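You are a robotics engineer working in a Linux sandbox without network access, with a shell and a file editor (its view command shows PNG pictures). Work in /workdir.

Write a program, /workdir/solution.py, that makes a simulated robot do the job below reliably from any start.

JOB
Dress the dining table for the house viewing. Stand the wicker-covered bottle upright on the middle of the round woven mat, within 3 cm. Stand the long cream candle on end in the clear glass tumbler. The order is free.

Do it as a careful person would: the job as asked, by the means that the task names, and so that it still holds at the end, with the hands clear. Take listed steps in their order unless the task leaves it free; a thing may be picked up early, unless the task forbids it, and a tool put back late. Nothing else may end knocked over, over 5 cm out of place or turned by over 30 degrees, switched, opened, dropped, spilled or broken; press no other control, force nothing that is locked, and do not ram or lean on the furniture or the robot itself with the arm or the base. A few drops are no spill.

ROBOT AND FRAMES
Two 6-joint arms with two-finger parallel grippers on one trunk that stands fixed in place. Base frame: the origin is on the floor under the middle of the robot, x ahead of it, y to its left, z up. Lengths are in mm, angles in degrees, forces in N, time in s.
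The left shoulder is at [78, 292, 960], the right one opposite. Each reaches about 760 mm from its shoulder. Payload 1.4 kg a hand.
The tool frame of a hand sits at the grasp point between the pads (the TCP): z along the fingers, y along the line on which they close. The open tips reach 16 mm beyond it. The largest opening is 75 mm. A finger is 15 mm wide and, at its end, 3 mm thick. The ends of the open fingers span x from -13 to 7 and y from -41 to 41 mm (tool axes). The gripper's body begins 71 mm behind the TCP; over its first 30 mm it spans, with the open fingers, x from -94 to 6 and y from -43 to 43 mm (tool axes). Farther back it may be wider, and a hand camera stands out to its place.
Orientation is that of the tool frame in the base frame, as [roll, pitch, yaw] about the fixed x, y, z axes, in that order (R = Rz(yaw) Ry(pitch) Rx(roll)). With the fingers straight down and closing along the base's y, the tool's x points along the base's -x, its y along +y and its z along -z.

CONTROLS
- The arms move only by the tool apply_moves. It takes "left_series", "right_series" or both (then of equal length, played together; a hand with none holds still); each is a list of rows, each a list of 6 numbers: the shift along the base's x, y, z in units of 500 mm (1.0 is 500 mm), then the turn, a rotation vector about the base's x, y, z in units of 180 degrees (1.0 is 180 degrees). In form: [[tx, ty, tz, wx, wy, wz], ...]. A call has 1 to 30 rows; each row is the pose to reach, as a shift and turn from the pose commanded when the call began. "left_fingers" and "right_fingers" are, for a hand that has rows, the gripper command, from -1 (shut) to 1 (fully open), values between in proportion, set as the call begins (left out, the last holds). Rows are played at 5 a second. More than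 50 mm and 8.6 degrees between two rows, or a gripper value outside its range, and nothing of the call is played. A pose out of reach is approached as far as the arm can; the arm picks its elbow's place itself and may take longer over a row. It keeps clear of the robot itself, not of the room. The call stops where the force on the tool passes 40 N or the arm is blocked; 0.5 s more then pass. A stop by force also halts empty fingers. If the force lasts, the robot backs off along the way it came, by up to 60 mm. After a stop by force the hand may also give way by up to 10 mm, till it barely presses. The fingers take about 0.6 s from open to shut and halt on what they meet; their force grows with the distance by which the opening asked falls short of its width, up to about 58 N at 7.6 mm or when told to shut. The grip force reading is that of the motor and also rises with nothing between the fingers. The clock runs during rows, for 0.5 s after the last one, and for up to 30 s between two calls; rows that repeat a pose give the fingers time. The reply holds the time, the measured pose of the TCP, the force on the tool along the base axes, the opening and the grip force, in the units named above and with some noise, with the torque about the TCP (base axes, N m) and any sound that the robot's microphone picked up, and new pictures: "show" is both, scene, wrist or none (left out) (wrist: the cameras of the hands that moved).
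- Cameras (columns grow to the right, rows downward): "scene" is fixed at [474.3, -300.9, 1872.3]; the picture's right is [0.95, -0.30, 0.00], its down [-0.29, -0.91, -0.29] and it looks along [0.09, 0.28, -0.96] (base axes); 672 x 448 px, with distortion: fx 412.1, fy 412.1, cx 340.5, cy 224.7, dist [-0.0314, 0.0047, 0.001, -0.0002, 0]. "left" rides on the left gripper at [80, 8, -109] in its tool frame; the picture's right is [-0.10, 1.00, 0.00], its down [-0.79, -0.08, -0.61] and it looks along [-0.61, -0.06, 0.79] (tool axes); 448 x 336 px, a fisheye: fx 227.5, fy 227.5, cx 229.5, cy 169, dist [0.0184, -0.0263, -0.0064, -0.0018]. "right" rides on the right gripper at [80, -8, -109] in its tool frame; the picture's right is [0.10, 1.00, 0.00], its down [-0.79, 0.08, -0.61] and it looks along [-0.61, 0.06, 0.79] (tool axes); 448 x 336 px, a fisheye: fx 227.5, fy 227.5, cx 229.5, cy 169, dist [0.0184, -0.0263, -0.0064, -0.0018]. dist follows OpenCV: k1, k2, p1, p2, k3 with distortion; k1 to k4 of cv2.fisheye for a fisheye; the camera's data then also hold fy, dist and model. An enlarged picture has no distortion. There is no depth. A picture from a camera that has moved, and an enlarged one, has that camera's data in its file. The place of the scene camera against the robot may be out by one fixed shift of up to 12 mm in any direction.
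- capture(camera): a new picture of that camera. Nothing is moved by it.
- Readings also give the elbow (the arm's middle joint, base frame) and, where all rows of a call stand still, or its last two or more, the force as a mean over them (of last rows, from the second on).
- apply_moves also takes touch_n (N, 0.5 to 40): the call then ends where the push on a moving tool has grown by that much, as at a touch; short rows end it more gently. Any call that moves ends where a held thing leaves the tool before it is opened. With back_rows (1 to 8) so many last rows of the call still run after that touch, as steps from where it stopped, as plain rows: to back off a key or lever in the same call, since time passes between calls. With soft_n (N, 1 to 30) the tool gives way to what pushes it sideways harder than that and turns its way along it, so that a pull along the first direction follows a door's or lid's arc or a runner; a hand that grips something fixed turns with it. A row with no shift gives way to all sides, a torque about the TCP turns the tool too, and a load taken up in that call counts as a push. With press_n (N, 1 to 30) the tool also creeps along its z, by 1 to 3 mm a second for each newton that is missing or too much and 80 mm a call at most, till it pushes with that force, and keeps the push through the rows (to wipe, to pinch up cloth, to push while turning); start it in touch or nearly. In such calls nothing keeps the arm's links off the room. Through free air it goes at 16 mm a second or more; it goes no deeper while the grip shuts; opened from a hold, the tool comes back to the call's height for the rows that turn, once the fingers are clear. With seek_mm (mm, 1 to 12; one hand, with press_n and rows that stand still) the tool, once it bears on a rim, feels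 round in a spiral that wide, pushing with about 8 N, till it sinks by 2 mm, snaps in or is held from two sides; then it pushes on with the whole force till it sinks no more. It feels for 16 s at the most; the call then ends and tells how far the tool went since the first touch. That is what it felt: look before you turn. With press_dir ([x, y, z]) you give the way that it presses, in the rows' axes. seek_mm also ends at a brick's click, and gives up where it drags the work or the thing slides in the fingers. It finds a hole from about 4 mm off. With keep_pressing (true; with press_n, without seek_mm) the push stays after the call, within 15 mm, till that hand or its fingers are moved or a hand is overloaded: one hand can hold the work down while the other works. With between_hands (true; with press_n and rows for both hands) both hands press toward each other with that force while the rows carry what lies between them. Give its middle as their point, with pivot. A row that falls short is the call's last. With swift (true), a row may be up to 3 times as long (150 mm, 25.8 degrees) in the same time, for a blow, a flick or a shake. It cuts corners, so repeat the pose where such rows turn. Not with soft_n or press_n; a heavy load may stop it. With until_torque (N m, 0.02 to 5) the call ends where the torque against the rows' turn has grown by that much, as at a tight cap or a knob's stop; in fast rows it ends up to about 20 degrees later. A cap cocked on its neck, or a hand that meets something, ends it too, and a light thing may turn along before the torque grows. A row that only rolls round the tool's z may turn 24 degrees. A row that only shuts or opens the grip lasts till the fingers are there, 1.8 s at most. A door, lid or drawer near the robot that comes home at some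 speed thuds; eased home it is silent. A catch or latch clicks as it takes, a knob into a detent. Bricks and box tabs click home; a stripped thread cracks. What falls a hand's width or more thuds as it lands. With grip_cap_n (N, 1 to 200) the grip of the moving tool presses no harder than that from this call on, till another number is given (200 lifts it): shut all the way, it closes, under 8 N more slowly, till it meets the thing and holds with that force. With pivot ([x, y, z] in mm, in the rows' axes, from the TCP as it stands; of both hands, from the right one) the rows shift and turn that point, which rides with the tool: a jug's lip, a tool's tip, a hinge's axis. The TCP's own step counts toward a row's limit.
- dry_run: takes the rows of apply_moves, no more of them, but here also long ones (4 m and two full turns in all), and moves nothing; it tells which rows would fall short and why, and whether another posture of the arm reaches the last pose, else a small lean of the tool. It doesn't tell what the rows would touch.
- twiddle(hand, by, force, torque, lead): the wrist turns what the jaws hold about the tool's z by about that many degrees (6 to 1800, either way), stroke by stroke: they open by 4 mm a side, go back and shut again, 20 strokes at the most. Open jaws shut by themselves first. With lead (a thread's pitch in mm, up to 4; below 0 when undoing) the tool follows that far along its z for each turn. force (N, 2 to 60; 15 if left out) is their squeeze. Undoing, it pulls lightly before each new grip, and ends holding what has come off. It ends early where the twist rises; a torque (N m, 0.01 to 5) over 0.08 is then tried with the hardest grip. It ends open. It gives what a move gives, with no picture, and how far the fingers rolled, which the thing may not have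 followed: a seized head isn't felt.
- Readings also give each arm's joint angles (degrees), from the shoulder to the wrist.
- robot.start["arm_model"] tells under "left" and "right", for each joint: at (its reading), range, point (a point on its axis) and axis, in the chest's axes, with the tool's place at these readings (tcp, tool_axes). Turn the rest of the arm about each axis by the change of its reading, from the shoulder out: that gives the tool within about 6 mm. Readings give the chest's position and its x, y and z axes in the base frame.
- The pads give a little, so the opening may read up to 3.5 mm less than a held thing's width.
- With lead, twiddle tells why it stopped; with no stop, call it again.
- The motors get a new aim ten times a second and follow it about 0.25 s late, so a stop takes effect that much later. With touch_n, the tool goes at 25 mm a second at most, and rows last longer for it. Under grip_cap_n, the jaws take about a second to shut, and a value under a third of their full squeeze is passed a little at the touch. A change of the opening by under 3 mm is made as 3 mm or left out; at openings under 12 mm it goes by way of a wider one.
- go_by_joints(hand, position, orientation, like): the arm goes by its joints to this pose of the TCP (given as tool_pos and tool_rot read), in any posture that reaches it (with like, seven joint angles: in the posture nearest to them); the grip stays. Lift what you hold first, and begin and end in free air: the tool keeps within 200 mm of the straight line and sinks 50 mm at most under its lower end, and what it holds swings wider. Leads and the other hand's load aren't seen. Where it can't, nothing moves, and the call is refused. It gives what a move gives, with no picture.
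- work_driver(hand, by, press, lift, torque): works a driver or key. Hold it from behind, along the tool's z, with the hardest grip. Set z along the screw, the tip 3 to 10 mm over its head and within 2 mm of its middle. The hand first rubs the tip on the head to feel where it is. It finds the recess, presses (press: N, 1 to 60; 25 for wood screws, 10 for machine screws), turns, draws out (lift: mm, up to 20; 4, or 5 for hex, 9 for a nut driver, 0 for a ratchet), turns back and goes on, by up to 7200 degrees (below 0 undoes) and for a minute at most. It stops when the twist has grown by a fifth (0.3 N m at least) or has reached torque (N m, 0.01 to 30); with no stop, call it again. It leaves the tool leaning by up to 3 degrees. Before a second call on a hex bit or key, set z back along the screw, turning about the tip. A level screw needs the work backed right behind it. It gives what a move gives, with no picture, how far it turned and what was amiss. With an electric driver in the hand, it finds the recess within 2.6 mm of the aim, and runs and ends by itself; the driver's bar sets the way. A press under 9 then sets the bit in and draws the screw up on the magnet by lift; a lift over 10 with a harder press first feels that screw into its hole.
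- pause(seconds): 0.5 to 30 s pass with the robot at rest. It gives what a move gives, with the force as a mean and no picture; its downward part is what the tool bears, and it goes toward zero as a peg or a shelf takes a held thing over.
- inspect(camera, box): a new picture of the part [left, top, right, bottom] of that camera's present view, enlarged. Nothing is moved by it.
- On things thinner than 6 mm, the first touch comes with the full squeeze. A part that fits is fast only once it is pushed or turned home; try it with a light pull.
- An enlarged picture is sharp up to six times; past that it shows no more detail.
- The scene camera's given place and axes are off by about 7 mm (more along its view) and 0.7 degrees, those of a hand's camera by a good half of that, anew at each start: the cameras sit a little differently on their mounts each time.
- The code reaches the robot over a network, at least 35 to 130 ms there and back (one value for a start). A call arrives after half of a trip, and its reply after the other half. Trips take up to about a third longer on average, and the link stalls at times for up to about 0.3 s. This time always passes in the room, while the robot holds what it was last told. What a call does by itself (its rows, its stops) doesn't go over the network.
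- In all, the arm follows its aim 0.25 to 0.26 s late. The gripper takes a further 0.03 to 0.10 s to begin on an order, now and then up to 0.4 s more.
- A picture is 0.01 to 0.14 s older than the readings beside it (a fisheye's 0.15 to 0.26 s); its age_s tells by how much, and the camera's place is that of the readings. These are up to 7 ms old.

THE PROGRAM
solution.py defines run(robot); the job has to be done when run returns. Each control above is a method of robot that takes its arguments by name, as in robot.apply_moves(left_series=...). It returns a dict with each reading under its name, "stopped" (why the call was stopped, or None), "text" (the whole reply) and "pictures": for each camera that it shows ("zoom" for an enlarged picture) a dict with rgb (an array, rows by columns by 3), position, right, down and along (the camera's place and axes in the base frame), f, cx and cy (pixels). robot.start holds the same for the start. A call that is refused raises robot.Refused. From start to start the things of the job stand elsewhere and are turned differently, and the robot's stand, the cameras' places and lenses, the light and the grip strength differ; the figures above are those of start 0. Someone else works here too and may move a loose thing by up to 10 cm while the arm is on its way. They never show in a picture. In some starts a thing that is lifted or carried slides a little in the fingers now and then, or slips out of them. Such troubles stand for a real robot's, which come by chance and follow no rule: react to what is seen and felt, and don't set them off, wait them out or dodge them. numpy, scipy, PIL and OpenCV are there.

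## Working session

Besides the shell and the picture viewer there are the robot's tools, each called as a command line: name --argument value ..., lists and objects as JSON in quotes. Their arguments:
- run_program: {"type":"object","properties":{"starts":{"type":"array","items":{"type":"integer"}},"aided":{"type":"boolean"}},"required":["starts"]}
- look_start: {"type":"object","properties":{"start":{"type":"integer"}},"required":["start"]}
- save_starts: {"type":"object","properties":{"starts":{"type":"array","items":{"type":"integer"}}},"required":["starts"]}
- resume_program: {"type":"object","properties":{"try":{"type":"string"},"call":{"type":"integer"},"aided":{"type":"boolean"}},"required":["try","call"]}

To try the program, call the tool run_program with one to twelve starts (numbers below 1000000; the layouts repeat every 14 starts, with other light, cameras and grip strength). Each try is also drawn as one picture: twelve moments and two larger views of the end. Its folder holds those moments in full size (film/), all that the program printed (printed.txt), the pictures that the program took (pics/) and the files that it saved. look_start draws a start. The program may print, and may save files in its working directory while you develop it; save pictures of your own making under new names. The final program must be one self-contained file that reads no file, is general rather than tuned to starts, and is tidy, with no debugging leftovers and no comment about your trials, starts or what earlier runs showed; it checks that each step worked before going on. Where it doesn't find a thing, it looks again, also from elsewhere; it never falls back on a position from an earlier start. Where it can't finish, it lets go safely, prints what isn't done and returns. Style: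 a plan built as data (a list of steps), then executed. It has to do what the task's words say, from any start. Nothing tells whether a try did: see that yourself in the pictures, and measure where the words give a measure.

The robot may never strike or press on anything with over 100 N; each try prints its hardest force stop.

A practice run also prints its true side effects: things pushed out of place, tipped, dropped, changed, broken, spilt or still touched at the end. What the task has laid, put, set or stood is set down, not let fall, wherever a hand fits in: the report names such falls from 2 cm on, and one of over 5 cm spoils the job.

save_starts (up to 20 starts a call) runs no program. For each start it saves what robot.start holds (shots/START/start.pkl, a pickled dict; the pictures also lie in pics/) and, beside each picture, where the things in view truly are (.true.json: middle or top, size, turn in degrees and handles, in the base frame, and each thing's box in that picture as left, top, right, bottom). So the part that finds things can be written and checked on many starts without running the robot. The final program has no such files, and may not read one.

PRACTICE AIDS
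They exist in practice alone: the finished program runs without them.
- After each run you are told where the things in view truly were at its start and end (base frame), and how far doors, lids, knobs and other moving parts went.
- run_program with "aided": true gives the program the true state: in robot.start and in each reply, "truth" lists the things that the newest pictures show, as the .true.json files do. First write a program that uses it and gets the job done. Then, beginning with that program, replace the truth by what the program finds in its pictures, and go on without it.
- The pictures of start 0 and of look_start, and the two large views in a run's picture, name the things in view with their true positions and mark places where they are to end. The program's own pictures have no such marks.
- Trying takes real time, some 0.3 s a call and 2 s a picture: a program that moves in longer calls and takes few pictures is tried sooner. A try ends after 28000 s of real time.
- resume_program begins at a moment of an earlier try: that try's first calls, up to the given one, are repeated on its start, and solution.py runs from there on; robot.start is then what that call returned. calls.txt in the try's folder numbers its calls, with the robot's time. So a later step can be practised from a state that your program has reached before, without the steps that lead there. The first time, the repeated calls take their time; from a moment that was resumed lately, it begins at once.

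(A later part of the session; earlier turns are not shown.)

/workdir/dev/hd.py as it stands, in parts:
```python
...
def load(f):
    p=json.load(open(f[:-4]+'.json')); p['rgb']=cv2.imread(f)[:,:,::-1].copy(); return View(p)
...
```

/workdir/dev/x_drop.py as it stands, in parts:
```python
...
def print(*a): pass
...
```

run_program --starts '[1032,1033,1034,1035,1036,1037,1038,1039,1040,1041,1042,1043]'

```text
start 1032: the program ran to its end; ended at 187 s after 159 calls; force stops 0; side effects: none; picture: runs/054_start1032/film.png
truly, at the start (base frame, mm): wicker demijohn middle [488.0, -390.0, 883.0], turned -163.0 degrees; round seagrass mat middle [503.0, -47.0, 759.0], turned 88.0 degrees; dinner candle middle [575.0, 237.0, 761.0], turned 6.0 degrees; tumbler middle [460.0, 372.0, 796.0], turned -10.0 degrees; green stopper middle [488.0, -391.0, 1014.0], turned -163.0 degrees
truly, at the end (base frame, mm): wicker demijohn middle [492.0, -44.0, 895.0], turned -83.0 degrees; round seagrass mat middle [503.0, -47.0, 759.0], turned 88.0 degrees; dinner candle middle [463.0, 376.0, 882.0], turned 119.0 degrees; tumbler middle [460.0, 372.0, 796.0], turned -10.0 degrees; green stopper middle [494.0, -44.0, 1026.0], turned -83.0 degrees
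pick the candle up
check the tumbler's place
lay the candle where it can be taken for standing
pick the candle up
hold the candle upright over the tumbler
lower the candle into the tumbler
set the candle plumb
let go of the candle
reach for the bottle
grip the bottle's neck
set the bottle on the mat
let go of the bottle
The table is dressed.

start 1033: the program ran to its end; ended at 204 s after 172 calls; force stops 0; side effects: none; picture: runs/054_start1033/film.png
truly, at the start (base frame, mm): wicker demijohn middle [599.0, -340.0, 883.0], turned -90.0 degrees; round seagrass mat middle [591.0, -42.0, 759.0], turned -91.0 degrees; dinner candle middle [474.0, 343.0, 761.0], turned -1.0 degrees; tumbler middle [504.0, 460.0, 796.0], turned -6.0 degrees; green stopper middle [600.0, -340.0, 1014.0], turned -90.0 degrees; padded stool middle [165.0, -625.0, 331.0], turned -98.0 degrees
truly, at the end (base frame, mm): wicker demijohn middle [598.0, -38.0, 895.0], turned -79.0 degrees; round seagrass mat middle [592.0, -42.0, 759.0], turned -91.0 degrees; dinner candle middle [515.0, 453.0, 882.0], turned -175.0 degrees; tumbler middle [504.0, 460.0, 796.0], turned -6.0 degrees
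pick the candle up
trouble: the candle may have been moved
pick the candle up
check the tumbler's place
lay the candle where it can be taken for standing
pick the candle up
hold the candle upright over the tumbler
lower the candle into the tumbler
set the candle plumb
let go of the candle
reach for the bottle
grip the bottle's neck
set the bottle on the mat
let go of the bottle
The table is dressed.

start 1034: the program ran to its end; ended at 277 s after 214 calls; force stops 0; side effects: none; picture: runs/054_start1034/film.png
truly, at the start (base frame, mm): wicker demijohn middle [418.0, -350.0, 883.0], turned 98.0 degrees; round seagrass mat middle [491.0, -42.0, 759.0], turned -91.0 degrees; dinner candle middle [448.0, 293.0, 761.0], turned -3.0 degrees; tumbler middle [375.0, 449.0, 796.0], turned -81.0 degrees; green stopper middle [417.0, -350.0, 1014.0], turned 98.0 degrees; woven place mat middle [498.0, -25.0, 752.0], its own corners [[359.0, -253.0, 753.0], [636.0, -234.0, 753.0], [640.0, 196.0, 753.0], [332.0, 169.0, 753.0]], 94% lying open
truly, at the end (base frame, mm): wicker demijohn middle [504.0, -43.0, 895.0], turned 108.0 degrees; round seagrass mat middle [492.0, -42.0, 759.0], turned -91.0 degrees; dinner candle middle [376.0, 453.0, 882.0], turned 170.0 degrees; tumbler middle [375.0, 449.0, 796.0], turned -81.0 degrees; green stopper middle [503.0, -43.0, 1027.0], turned 108.0 degrees
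pick the candle up
trouble: the candle may have been moved
pick the candle up
trouble: the tumbler may have been moved
pick the candle up
check the tumbler's place
lay the candle where it can be taken for standing
pick the candle up
hold the candle upright over the tumbler
lower the candle into the tumbler
set the candle plumb
let go of the candle
reach for the bottle
grip the bottle's neck
set the bottle on the mat
trouble: stopped in row 9 (right hand): the held thing left the tool; the commanded pose is now the measured one
reach for the bottle
grip the bottle's neck
set the bottle on the mat
let go of the bottle
The table is dressed.

start 1035: the program ran to its end; ended at 146 s after 124 calls; force stops 0; side effects: none; picture: runs/054_start1035/film.png
truly, at the start (base frame, mm): wicker demijohn middle [452.0, -325.0, 883.0], turned -63.0 degrees; round seagrass mat middle [460.0, 70.0, 759.0], turned 179.0 degrees; dinner candle middle [386.0, 319.0, 761.0], turned -25.0 degrees; tumbler middle [505.0, 493.0, 796.0], turned -79.0 degrees; green stopper middle [453.0, -325.0, 1014.0], turned -63.0 degrees
truly, at the end (base frame, mm): wicker demijohn middle [451.0, 82.0, 895.0], turned -49.0 degrees; round seagrass mat middle [461.0, 71.0, 759.0], turned 179.0 degrees; dinner candle middle [510.0, 494.0, 882.0], turned 169.0 degrees; tumbler middle [505.0, 493.0, 796.0], turned -79.0 degrees; green stopper middle [452.0, 83.0, 1026.0], turned -49.0 degrees
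pick the candle up
hold the candle upright over the tumbler
lower the candle into the tumbler
set the candle plumb
let go of the candle
reach for the bottle
grip the bottle's neck
set the bottle on the mat
let go of the bottle
The table is dressed.

start 1036: the program ran to its end; ended at 232 s after 183 calls; force stops 0; side effects: none; picture: runs/054_start1036/film.png
truly, at the start (base frame, mm): wicker demijohn middle [649.0, -340.0, 883.0], turned -90.0 degrees; round seagrass mat middle [607.0, -44.0, 759.0], turned -90.0 degrees; dinner candle middle [643.0, 356.0, 761.0], turned 73.0 degrees; tumbler middle [515.0, 302.0, 796.0], turned 102.0 degrees; green stopper middle [650.0, -340.0, 1014.0], turned -90.0 degrees; woven place mat middle [631.0, -11.0, 753.0], its own corners [[483.0, -226.0, 753.0], [788.0, -226.0, 753.0], [769.0, 205.0, 753.0], [463.0, 187.0, 753.0]], 97% lying open
truly, at the end (base frame, mm): wicker demijohn middle [594.0, -25.0, 895.0], turned -77.0 degrees; round seagrass mat middle [595.0, -25.0, 759.0], turned -88.0 degrees; dinner candle middle [519.0, 309.0, 882.0], turned -133.0 degrees; tumbler middle [515.0, 302.0, 796.0], turned 102.0 degrees
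pick the candle up
check the tumbler's place
lay the candle where it can be taken for standing
pick the candle up
hold the candle upright over the tumbler
lower the candle into the tumbler
set the candle plumb
let go of the candle
reach for the bottle
grip the bottle's neck
set the bottle on the mat
let go of the bottle
reach for the bottle
grip the bottle's neck
set the bottle on the mat
let go of the bottle
The table is dressed.

start 1037: the program ran to its end; ended at 189 s after 155 calls; force stops 0; side effects: none; picture: runs/054_start1037/film.png
truly, at the start (base frame, mm): wicker demijohn middle [412.0, -342.0, 883.0], turned -93.0 degrees; round seagrass mat middle [541.0, 8.0, 759.0], turned -91.0 degrees; dinner candle middle [567.0, 296.0, 761.0], turned -11.0 degrees; tumbler middle [516.0, 511.0, 796.0], turned -173.0 degrees; green stopper middle [413.0, -342.0, 1014.0], turned -93.0 degrees; woven place mat middle [549.0, 26.0, 752.0], its own corners [[409.0, -202.0, 753.0], [690.0, -183.0, 753.0], [691.0, 246.0, 753.0], [382.0, 218.0, 753.0]], 93% lying open
truly, at the end (base frame, mm): wicker demijohn middle [544.0, -1.0, 895.0], turned -68.0 degrees; round seagrass mat middle [541.0, 9.0, 759.0], turned -91.0 degrees; dinner candle middle [521.0, 511.0, 882.0], turned 143.0 degrees; tumbler middle [516.0, 511.0, 796.0], turned -173.0 degrees; green stopper middle [545.0, 0.0, 1027.0], turned -68.0 degrees
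pick the candle up
check the tumbler's place
lay the candle where it can be taken for standing
pick the candle up
hold the candle upright over the tumbler
lower the candle into the tumbler
set the candle plumb
let go of the candle
reach for the bottle
grip the bottle's neck
set the bottle on the mat
let go of the bottle
The table is dressed.

start 1038: the program ran to its end; ended at 201 s after 157 calls; force stops 0; side effects: none; picture: runs/054_start1038/film.png
truly, at the start (base frame, mm): wicker demijohn middle [499.0, -290.0, 883.0], turned -90.0 degrees; round seagrass mat middle [443.0, 8.0, 759.0], turned 175.0 degrees; dinner candle middle [529.0, 364.0, 761.0], turned 12.0 degrees; tumbler middle [383.0, 483.0, 796.0], turned -120.0 degrees; green stopper middle [500.0, -290.0, 1014.0], turned -90.0 degrees; woven place mat middle [495.0, 35.0, 752.0], its own corners [[350.0, -176.0, 753.0], [649.0, -179.0, 753.0], [633.0, 249.0, 753.0], [328.0, 220.0, 753.0]], 94% lying open
truly, at the end (base frame, mm): wicker demijohn middle [449.0, 15.0, 895.0], turned -56.0 degrees; round seagrass mat middle [443.0, 9.0, 759.0], turned 175.0 degrees; dinner candle middle [387.0, 487.0, 882.0], turned 129.0 degrees; tumbler middle [383.0, 483.0, 796.0], turned -120.0 degrees; green stopper middle [450.0, 16.0, 1026.0], turned -56.0 degrees
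pick the candle up
check the tumbler's place
lay the candle where it can be taken for standing
pick the candle up
hold the candle upright over the tumbler
lower the candle into the tumbler
set the candle plumb
let go of the candle
reach for the bottle
grip the bottle's neck
set the bottle on the mat
let go of the bottle
The table is dressed.

start 1039: the program ran to its end; ended at 185 s after 157 calls; force stops 0; side effects: none; picture: runs/054_start1039/film.png
truly, at the start (base frame, mm): wicker demijohn middle [451.0, -340.0, 883.0], turned 44.0 degrees; round seagrass mat middle [541.0, 8.0, 759.0], turned -91.0 degrees; dinner candle middle [565.0, 324.0, 761.0], turned 14.0 degrees; tumbler middle [496.0, 496.0, 796.0], turned 169.0 degrees; green stopper middle [450.0, -339.0, 1014.0], turned 44.0 degrees; padded stool middle [115.0, -575.0, 331.0], turned -98.0 degrees; woven place mat middle [549.0, 26.0, 752.0], its own corners [[409.0, -202.0, 753.0], [690.0, -183.0, 753.0], [691.0, 246.0, 753.0], [382.0, 218.0, 753.0]], 93% lying open
truly, at the end (base frame, mm): wicker demijohn middle [533.0, 10.0, 895.0], turned 113.0 degrees; round seagrass mat middle [541.0, 7.0, 759.0], turned -91.0 degrees; dinner candle middle [504.0, 504.0, 882.0], turned 173.0 degrees; tumbler middle [496.0, 496.0, 796.0], turned 169.0 degrees; green stopper middle [532.0, 9.0, 1027.0], turned 113.0 degrees
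pick the candle up
check the tumbler's place
lay the candle where it can be taken for standing
pick the candle up
hold the candle upright over the tumbler
lower the candle into the tumbler
set the candle plumb
let go of the candle
reach for the bottle
grip the bottle's neck
set the bottle on the mat
let go of the bottle
The table is dressed.

start 1040: the program ran to its end; ended at 186 s after 156 calls; force stops 0; side effects: none; picture: runs/054_start1040/film.png
truly, at the start (base frame, mm): wicker demijohn middle [434.0, -386.0, 883.0], turned 46.0 degrees; round seagrass mat middle [541.0, -42.0, 759.0], turned -91.0 degrees; dinner candle middle [489.0, 251.0, 761.0], turned 12.0 degrees; tumbler middle [488.0, 373.0, 796.0], turned -148.0 degrees; green stopper middle [433.0, -385.0, 1014.0], turned 46.0 degrees; padded stool middle [115.0, -625.0, 331.0], turned -98.0 degrees; woven place mat middle [549.0, -24.0, 752.0], its own corners [[409.0, -252.0, 753.0], [690.0, -233.0, 753.0], [691.0, 196.0, 753.0], [382.0, 168.0, 753.0]], 93% lying open
truly, at the end (base frame, mm): wicker demijohn middle [545.0, -34.0, 895.0], turned 105.0 degrees; round seagrass mat middle [541.0, -41.0, 759.0], turned -91.0 degrees; dinner candle middle [492.0, 381.0, 882.0], turned 163.0 degrees; tumbler middle [488.0, 373.0, 796.0], turned -148.0 degrees; green stopper middle [544.0, -34.0, 1027.0], turned 105.0 degrees
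pick the candle up
check the tumbler's place
lay the candle where it can be taken for standing
pick the candle up
hold the candle upright over the tumbler
lower the candle into the tumbler
set the candle plumb
let go of the candle
reach for the bottle
grip the bottle's neck
set the bottle on the mat
let go of the bottle
The table is dressed.

start 1041: the program ran to its end; ended at 188 s after 162 calls; force stops 0; side effects: none; picture: runs/054_start1041/film.png
truly, at the start (base frame, mm): wicker demijohn middle [549.0, -340.0, 883.0], turned -90.0 degrees; round seagrass mat middle [541.0, -42.0, 759.0], turned -91.0 degrees; dinner candle middle [554.0, 273.0, 761.0], turned 10.0 degrees; tumbler middle [500.0, 385.0, 796.0], turned -145.0 degrees; green stopper middle [550.0, -340.0, 1014.0], turned -90.0 degrees; woven place mat middle [548.0, -25.0, 752.0], its own corners [[409.0, -253.0, 753.0], [686.0, -234.0, 753.0], [690.0, 196.0, 753.0], [382.0, 169.0, 753.0]], 94% lying open
truly, at the end (base frame, mm): wicker demijohn middle [543.0, -33.0, 895.0], turned -68.0 degrees; round seagrass mat middle [541.0, -42.0, 759.0], turned -91.0 degrees; dinner candle middle [506.0, 388.0, 882.0], turned 128.0 degrees; tumbler middle [500.0, 385.0, 796.0], turned -145.0 degrees; green stopper middle [544.0, -33.0, 1027.0], turned -68.0 degrees
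pick the candle up
check the tumbler's place
lay the candle where it can be taken for standing
pick the candle up
hold the candle upright over the tumbler
lower the candle into the tumbler
set the candle plumb
let go of the candle
reach for the bottle
grip the bottle's neck
set the bottle on the mat
let go of the bottle
The table is dressed.

start 1042: the program ran to its end; ended at 123 s after 102 calls; force stops 0; side effects: none; picture: runs/054_start1042/film.png
truly, at the start (base frame, mm): wicker demijohn middle [499.0, -340.0, 883.0], turned -90.0 degrees; round seagrass mat middle [491.0, -42.0, 759.0], turned -91.0 degrees; dinner candle middle [342.0, 303.0, 761.0], turned -131.0 degrees; tumbler middle [496.0, 371.0, 796.0], turned 25.0 degrees; green stopper middle [500.0, -340.0, 1014.0], turned -90.0 degrees; woven place mat middle [498.0, -25.0, 752.0], its own corners [[359.0, -253.0, 753.0], [636.0, -234.0, 753.0], [640.0, 196.0, 753.0], [332.0, 169.0, 753.0]], 94% lying open
truly, at the end (base frame, mm): wicker demijohn middle [491.0, -41.0, 895.0], turned -64.0 degrees; round seagrass mat middle [492.0, -42.0, 759.0], turned -91.0 degrees; dinner candle middle [500.0, 374.0, 882.0], turned 125.0 degrees; tumbler middle [496.0, 371.0, 796.0], turned 25.0 degrees; green stopper middle [492.0, -40.0, 1027.0], turned -64.0 degrees
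pick the candle up
hold the candle upright over the tumbler
lower the candle into the tumbler
set the candle plumb
let go of the candle
reach for the bottle
grip the bottle's neck
set the bottle on the mat
let go of the bottle
The table is dressed.

start 1043: the program ran to its end; ended at 186 s after 162 calls; force stops 0; side effects: none; picture: runs/054_start1043/film.png
truly, at the start (base frame, mm): wicker demijohn middle [524.0, -376.0, 883.0], turned 83.0 degrees; round seagrass mat middle [576.0, 8.0, 759.0], turned 1.0 degrees; dinner candle middle [484.0, 276.0, 761.0], turned 179.0 degrees; tumbler middle [589.0, 454.0, 796.0], turned 59.0 degrees; green stopper middle [523.0, -376.0, 1014.0], turned 83.0 degrees; padded stool middle [165.0, -625.0, 331.0], turned -98.0 degrees
truly, at the end (base frame, mm): wicker demijohn middle [582.0, 12.0, 895.0], turned 123.0 degrees; round seagrass mat middle [578.0, 10.0, 759.0], turned 1.0 degrees; dinner candle middle [592.0, 450.0, 882.0], turned -121.0 degrees; tumbler middle [589.0, 454.0, 796.0], turned 59.0 degrees
pick the candle up
check the tumbler's place
lay the candle where it can be taken for standing
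pick the candle up
hold the candle upright over the tumbler
lower the candle into the tumbler
set the candle plumb
let go of the candle
reach for the bottle
grip the bottle's neck
set the bottle on the mat
let go of the bottle
The table is dressed.
```

View /workdir/runs/054_start1036/film.png

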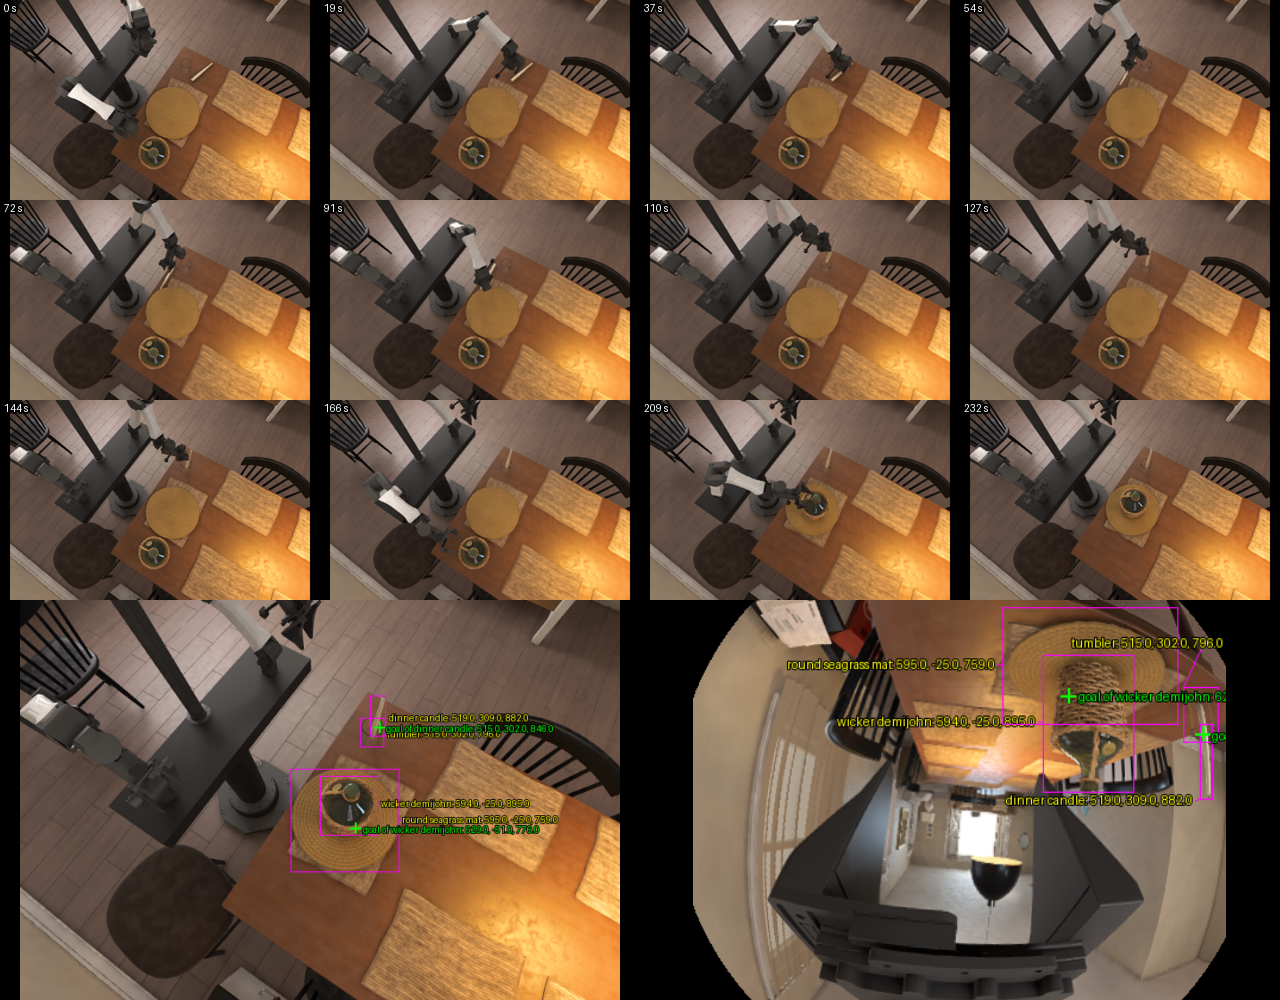

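View /workdir/runs/054_start1034/film.png

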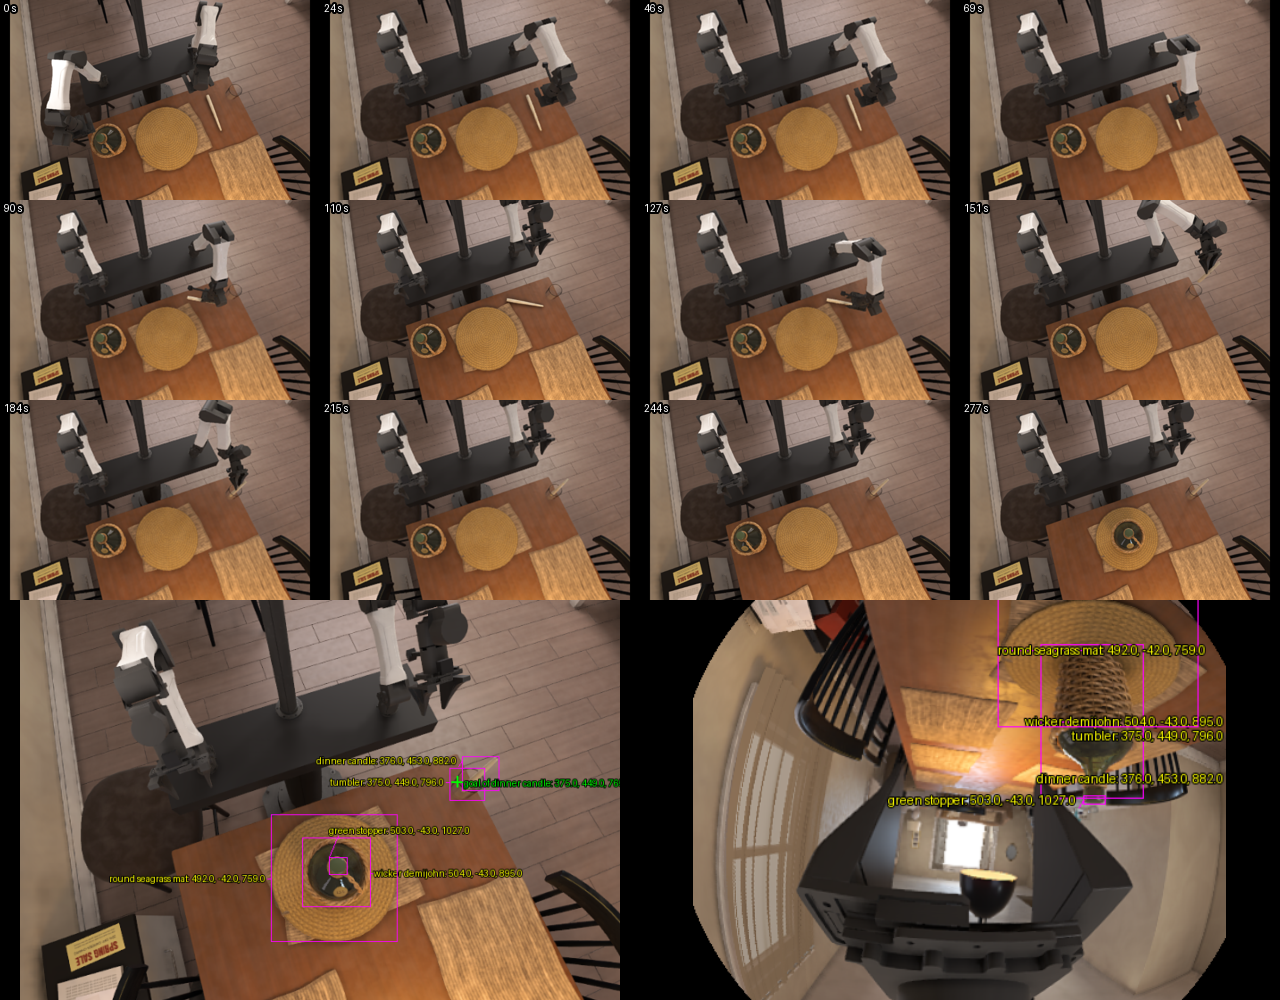

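```bash
cd /workdir && ls runs/054_start1036 && tail -32 runs/054_start1036/calls.txt | cut -c1-220; echo; tail -30 runs/054_start1034/calls.txt | cut -c1-220
```

```text
calls.txt
film
film.png
pics
printed.txt
solution.py
152 178.5 s apply_moves
153 179.6 s apply_moves
154 181.6 s apply_moves
155 188.2 s apply_moves
156 190.0 s apply_moves
157 192.1 s apply_moves
158 196.8 s apply_moves
159 196.8 s capture
160 197.1 s inspect
161 197.4 s inspect
162 197.5 s inspect
163 202.4 s apply_moves
164 202.5 s capture
165 203.1 s inspect
166 206.6 s apply_moves
167 206.6 s capture
168 206.8 s inspect
169 208.9 s apply_moves
170 209.8 s apply_moves
171 209.9 s capture
172 210.4 s inspect
173 212.2 s apply_moves
174 213.1 s apply_moves
175 215.1 s apply_moves
176 221.7 s apply_moves
177 224.3 s apply_moves
178 226.5 s apply_moves
179 231.5 s apply_moves
180 231.5 s capture
181 231.7 s inspect
182 232.0 s inspect
183 232.2 s inspect

185 232.9 s apply_moves
186 235.3 s apply_moves
187 236.6 s apply_moves
188 238.6 s apply_moves
189 240.7 s apply_moves
190 243.8 s apply_moves
191 243.9 s capture
192 244.3 s inspect
193 244.8 s inspect
194 245.0 s inspect
195 249.8 s apply_moves
196 249.9 s capture
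197 250.5 s inspect
198 253.2 s apply_moves
199 253.3 s capture
200 253.7 s inspect
201 255.7 s apply_moves
202 255.8 s capture
203 256.3 s inspect
204 258.2 s apply_moves
205 259.2 s apply_moves
206 261.4 s apply_moves
207 268.1 s apply_moves
208 269.9 s apply_moves
209 272.2 s apply_moves
210 276.3 s apply_moves
211 276.4 s capture
212 276.7 s inspect
213 277.1 s inspect
214 277.2 s inspect
```

```bash
cd /workdir && python3 - <<'E'
import numpy as np
R={1032:((492,-44),(503,-47),(503,-47)),1033:((598,-38),(592,-42),(591,-42)),1034:((504,-43),(492,-42),(491,-42)),1035:((451,82),(461,71),(460,70)),
1036:((594,-25),(595,-25),(607,-44)),1037:((544,-1),(541,9),(541,8)),1038:((449,15),(443,9),(443,8)),1039:((533,10),(541,7),(541,8)),1040:((545,-34),(541,-41),(541,-42)),
1041:((543,-33),(541,-42),(541,-42)),1042:((491,-41),(492,-42),(491,-42)),1043:((582,12),(578,10),(576,8))}
for s,(b,m,m0) in R.items(): print(s,'bottle-mat %.1f'%np.hypot(*np.subtract(b,m)),'mat moved %.1f'%np.hypot(*np.subtract(m,m0)))
import json,glob,os
for s in range(14):
    for f in glob.glob(f'shots/{s}/pics/*scene*.true.json'):
        d=json.load(open(f))
        items=d if isinstance(d,list) else d.get('things',d)
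        out=[]
        for it in (items if isinstance(items,list) else [dict(name=k,**v) if isinstance(v,dict) else {'name':k} for k,v in items.items()]):
            n=it.get('name','')
            if 'goal' in n or 'seagrass' in n or 'demijohn' in n: out.append({k:v for k,v in it.items() if k not in('box',)})
        print(s,json.dumps(out)[:700])
E
```

```text
1032 bottle-mat 11.4 mat moved 0.0
1033 bottle-mat 7.2 mat moved 1.0
1034 bottle-mat 12.0 mat moved 1.0
1035 bottle-mat 14.9 mat moved 1.4
1036 bottle-mat 1.0 mat moved 22.5
1037 bottle-mat 10.4 mat moved 1.0
1038 bottle-mat 8.5 mat moved 1.0
1039 bottle-mat 8.5 mat moved 1.0
1040 bottle-mat 8.1 mat moved 1.0
1041 bottle-mat 9.2 mat moved 0.0
1042 bottle-mat 1.4 mat moved 1.0
1043 bottle-mat 4.5 mat moved 2.8
0 [{"name": "wicker demijohn", "centre": [649.0, -340.0, 883.0], "size": [170.0, 172.0, 266.0], "yaw": -90.0, "tilt": 0, "foot_top_z": [750.0, 1016.0]}, {"name": "round seagrass mat", "centre": [607.0, -44.0, 759.0], "size": [380.0, 380.0, 6.0], "yaw": -90.0, "tilt": 0, "foot_top_z": [756.0, 762.0]}]
1 [{"name": "wicker demijohn", "centre": [412.0, -342.0, 883.0], "size": [170.0, 172.0, 266.0], "yaw": -93.0, "tilt": 0, "foot_top_z": [750.0, 1016.0]}, {"name": "round seagrass mat", "centre": [541.0, 8.0, 759.0], "size": [380.0, 380.0, 6.0], "yaw": -91.0, "tilt": 0, "foot_top_z": [756.0, 762.0]}]
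2 [{"name": "wicker demijohn", "centre": [499.0, -290.0, 883.0], "size": [170.0, 172.0, 266.0], "yaw": -90.0, "tilt": 0, "foot_top_z": [750.0, 1016.0]}, {"name": "round seagrass mat", "centre": [443.0, 8.0, 759.0], "size": [380.0, 380.0, 6.0], "yaw": 175.0, "tilt": 0, "foot_top_z": [756.0, 762.0]}]
3 [{"name": "wicker demijohn", "centre": [451.0, -340.0, 883.0], "size": [170.0, 172.0, 266.0], "yaw": 44.0, "tilt": 0, "foot_top_z": [750.0, 1016.0]}, {"name": "round seagrass mat", "centre": [541.0, 8.0, 759.0], "size": [380.0, 380.0, 6.0], "yaw": -91.0, "tilt": 0, "foot_top_z": [756.0, 762.0]}]
4 [{"name": "wicker demijohn", "centre": [434.0, -386.0, 883.0], "size": [170.0, 172.0, 266.0], "yaw": 46.0, "tilt": 0, "foot_top_z": [750.0, 1016.0]}, {"name": "round seagrass mat", "centre": [541.0, -42.0, 759.0], "size": [380.0, 380.0, 6.0], "yaw": -91.0, "tilt": 0, "foot_top_z": [756.0, 762.0]}]
5 [{"name": "wicker demijohn", "centre": [549.0, -340.0, 883.0], "size": [170.0, 172.0, 266.0], "yaw": -90.0, "tilt": 0, "foot_top_z": [750.0, 1016.0]}, {"name": "round seagrass mat", "centre": [541.0, -42.0, 759.0], "size": [380.0, 380.0, 6.0], "yaw": -91.0, "tilt": 0, "foot_top_z": [756.0, 762.0]}]
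6 [{"name": "wicker demijohn", "centre": [499.0, -340.0, 883.0], "size": [170.0, 172.0, 266.0], "yaw": -90.0, "tilt": 0, "foot_top_z": [750.0, 1016.0]}, {"name": "round seagrass mat", "centre": [491.0, -42.0, 759.0], "size": [380.0, 380.0, 6.0], "yaw": -91.0, "tilt": 0, "foot_top_z": [756.0, 762.0]}]
7 [{"name": "wicker demijohn", "centre": [524.0, -376.0, 883.0], "size": [170.0, 172.0, 266.0], "yaw": 83.0, "tilt": 0, "foot_top_z": [750.0, 1016.0]}, {"name": "round seagrass mat", "centre": [576.0, 8.0, 759.0], "size": [380.0, 380.0, 6.0], "yaw": 1.0, "tilt": 0, "foot_top_z": [756.0, 762.0]}]
8 [{"name": "wicker demijohn", "centre": [499.0, -290.0, 883.0], "size": [170.0, 172.0, 266.0], "yaw": -90.0, "tilt": 0, "foot_top_z": [750.0, 1016.0]}, {"name": "round seagrass mat", "centre": [491.0, 8.0, 759.0], "size": [380.0, 380.0, 6.0], "yaw": -91.0, "tilt": 0, "foot_top_z": [756.0, 762.0]}]
9 [{"name": "wicker demijohn", "centre": [447.0, -392.0, 883.0], "size": [170.0, 172.0, 266.0], "yaw": 152.0, "tilt": 0, "foot_top_z": [750.0, 1016.0]}, {"name": "round seagrass mat", "centre": [541.0, -42.0, 759.0], "size": [380.0, 380.0, 6.0], "yaw": -91.0, "tilt": 0, "foot_top_z": [756.0, 762.0]}]
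10 [{"name": "wicker demijohn", "centre": [488.0, -390.0, 883.0], "size": [170.0, 172.0, 266.0], "yaw": -163.0, "tilt": 0, "foot_top_z": [750.0, 1016.0]}, {"name": "round seagrass mat", "centre": [503.0, -47.0, 759.0], "size": [380.0, 380.0, 6.0], "yaw": 88.0, "tilt": 0, "foot_top_z": [755.0, 763.0]}]
11 [{"name": "wicker demijohn", "centre": [599.0, -340.0, 883.0], "size": [170.0, 172.0, 266.0], "yaw": -90.0, "tilt": 0, "foot_top_z": [750.0, 1016.0]}, {"name": "round seagrass mat", "centre": [591.0, -42.0, 759.0], "size": [380.0, 380.0, 6.0], "yaw": -91.0, "tilt": 0, "foot_top_z": [756.0, 762.0]}]
12 [{"name": "wicker demijohn", "centre": [418.0, -350.0, 883.0], "size": [170.0, 172.0, 266.0], "yaw": 98.0, "tilt": 0, "foot_top_z": [750.0, 1016.0]}, {"name": "round seagrass mat", "centre": [491.0, -42.0, 759.0], "size": [380.0, 380.0, 6.0], "yaw": -91.0, "tilt": 0, "foot_top_z": [756.0, 762.0]}]
13 [{"name": "wicker demijohn", "centre": [452.0, -325.0, 883.0], "size": [170.0, 172.0, 266.0], "yaw": -63.0, "tilt": 0, "foot_top_z": [750.0, 1016.0]}, {"name": "round seagrass mat", "centre": [460.0, 70.0, 759.0], "size": [380.0, 380.0, 6.0], "yaw": 179.0, "tilt": 0, "foot_top_z": [755.0, 763.0]}]
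```

```bash
cd /workdir && python3 - <<'E'
import json,glob
for s in (0,1,2,7,10,12,13):
    for f in sorted(glob.glob(f'shots/{s}/pics/*.true.json')):
        d=json.load(open(f))
        if isinstance(d,dict):
            print(s,f.split('/')[-1],{k:(v if k!='things' else len(v)) for k,v in d.items()})
        else:
            print(s,f.split('/')[-1],[ (it.get('name'),it.get('goal')) if 'goal' in it else it.get('name') for it in d])
E
python3 - <<'E'
from PIL import Image
import glob
ims=[]
for s in range(1032,1044):
    im=Image.open(f'/workdir/runs/054_start{s}/film.png').crop((20,600,620,1000))
    ims.append(im)
W=Image.new('RGB',(1800,1600))
for i,im in enumerate(ims): W.paste(im,((i%3)*600,(i//3)*400))
W.save('/workdir/dev/ends_054.png')
E
```

```text
0 000_left.true.json {'time_s': 0.0, 'things': 5}
0 000_right.true.json {'time_s': 0.0, 'things': 5}
0 000_scene.true.json {'time_s': 0.0, 'things': 5}
1 000_left.true.json {'time_s': 0.0, 'things': 6}
1 000_right.true.json {'time_s': 0.0, 'things': 6}
1 000_scene.true.json {'time_s': 0.0, 'things': 6}
2 000_left.true.json {'time_s': 0.0, 'things': 6}
2 000_right.true.json {'time_s': 0.0, 'things': 6}
2 000_scene.true.json {'time_s': 0.0, 'things': 6}
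7 000_left.true.json {'time_s': 0.0, 'things': 6}
7 000_right.true.json {'time_s': 0.0, 'things': 6}
7 000_scene.true.json {'time_s': 0.0, 'things': 6}
10 000_left.true.json {'time_s': 0.0, 'things': 6}
10 000_right.true.json {'time_s': 0.0, 'things': 6}
10 000_scene.true.json {'time_s': 0.0, 'things': 6}
12 000_left.true.json {'time_s': 0.0, 'things': 6}
12 000_right.true.json {'time_s': 0.0, 'things': 6}
12 000_scene.true.json {'time_s': 0.0, 'things': 6}
13 000_left.true.json {'time_s': 0.0, 'things': 6}
13 000_right.true.json {'time_s': 0.0, 'things': 6}
13 000_scene.true.json {'time_s': 0.0, 'things': 6}
```

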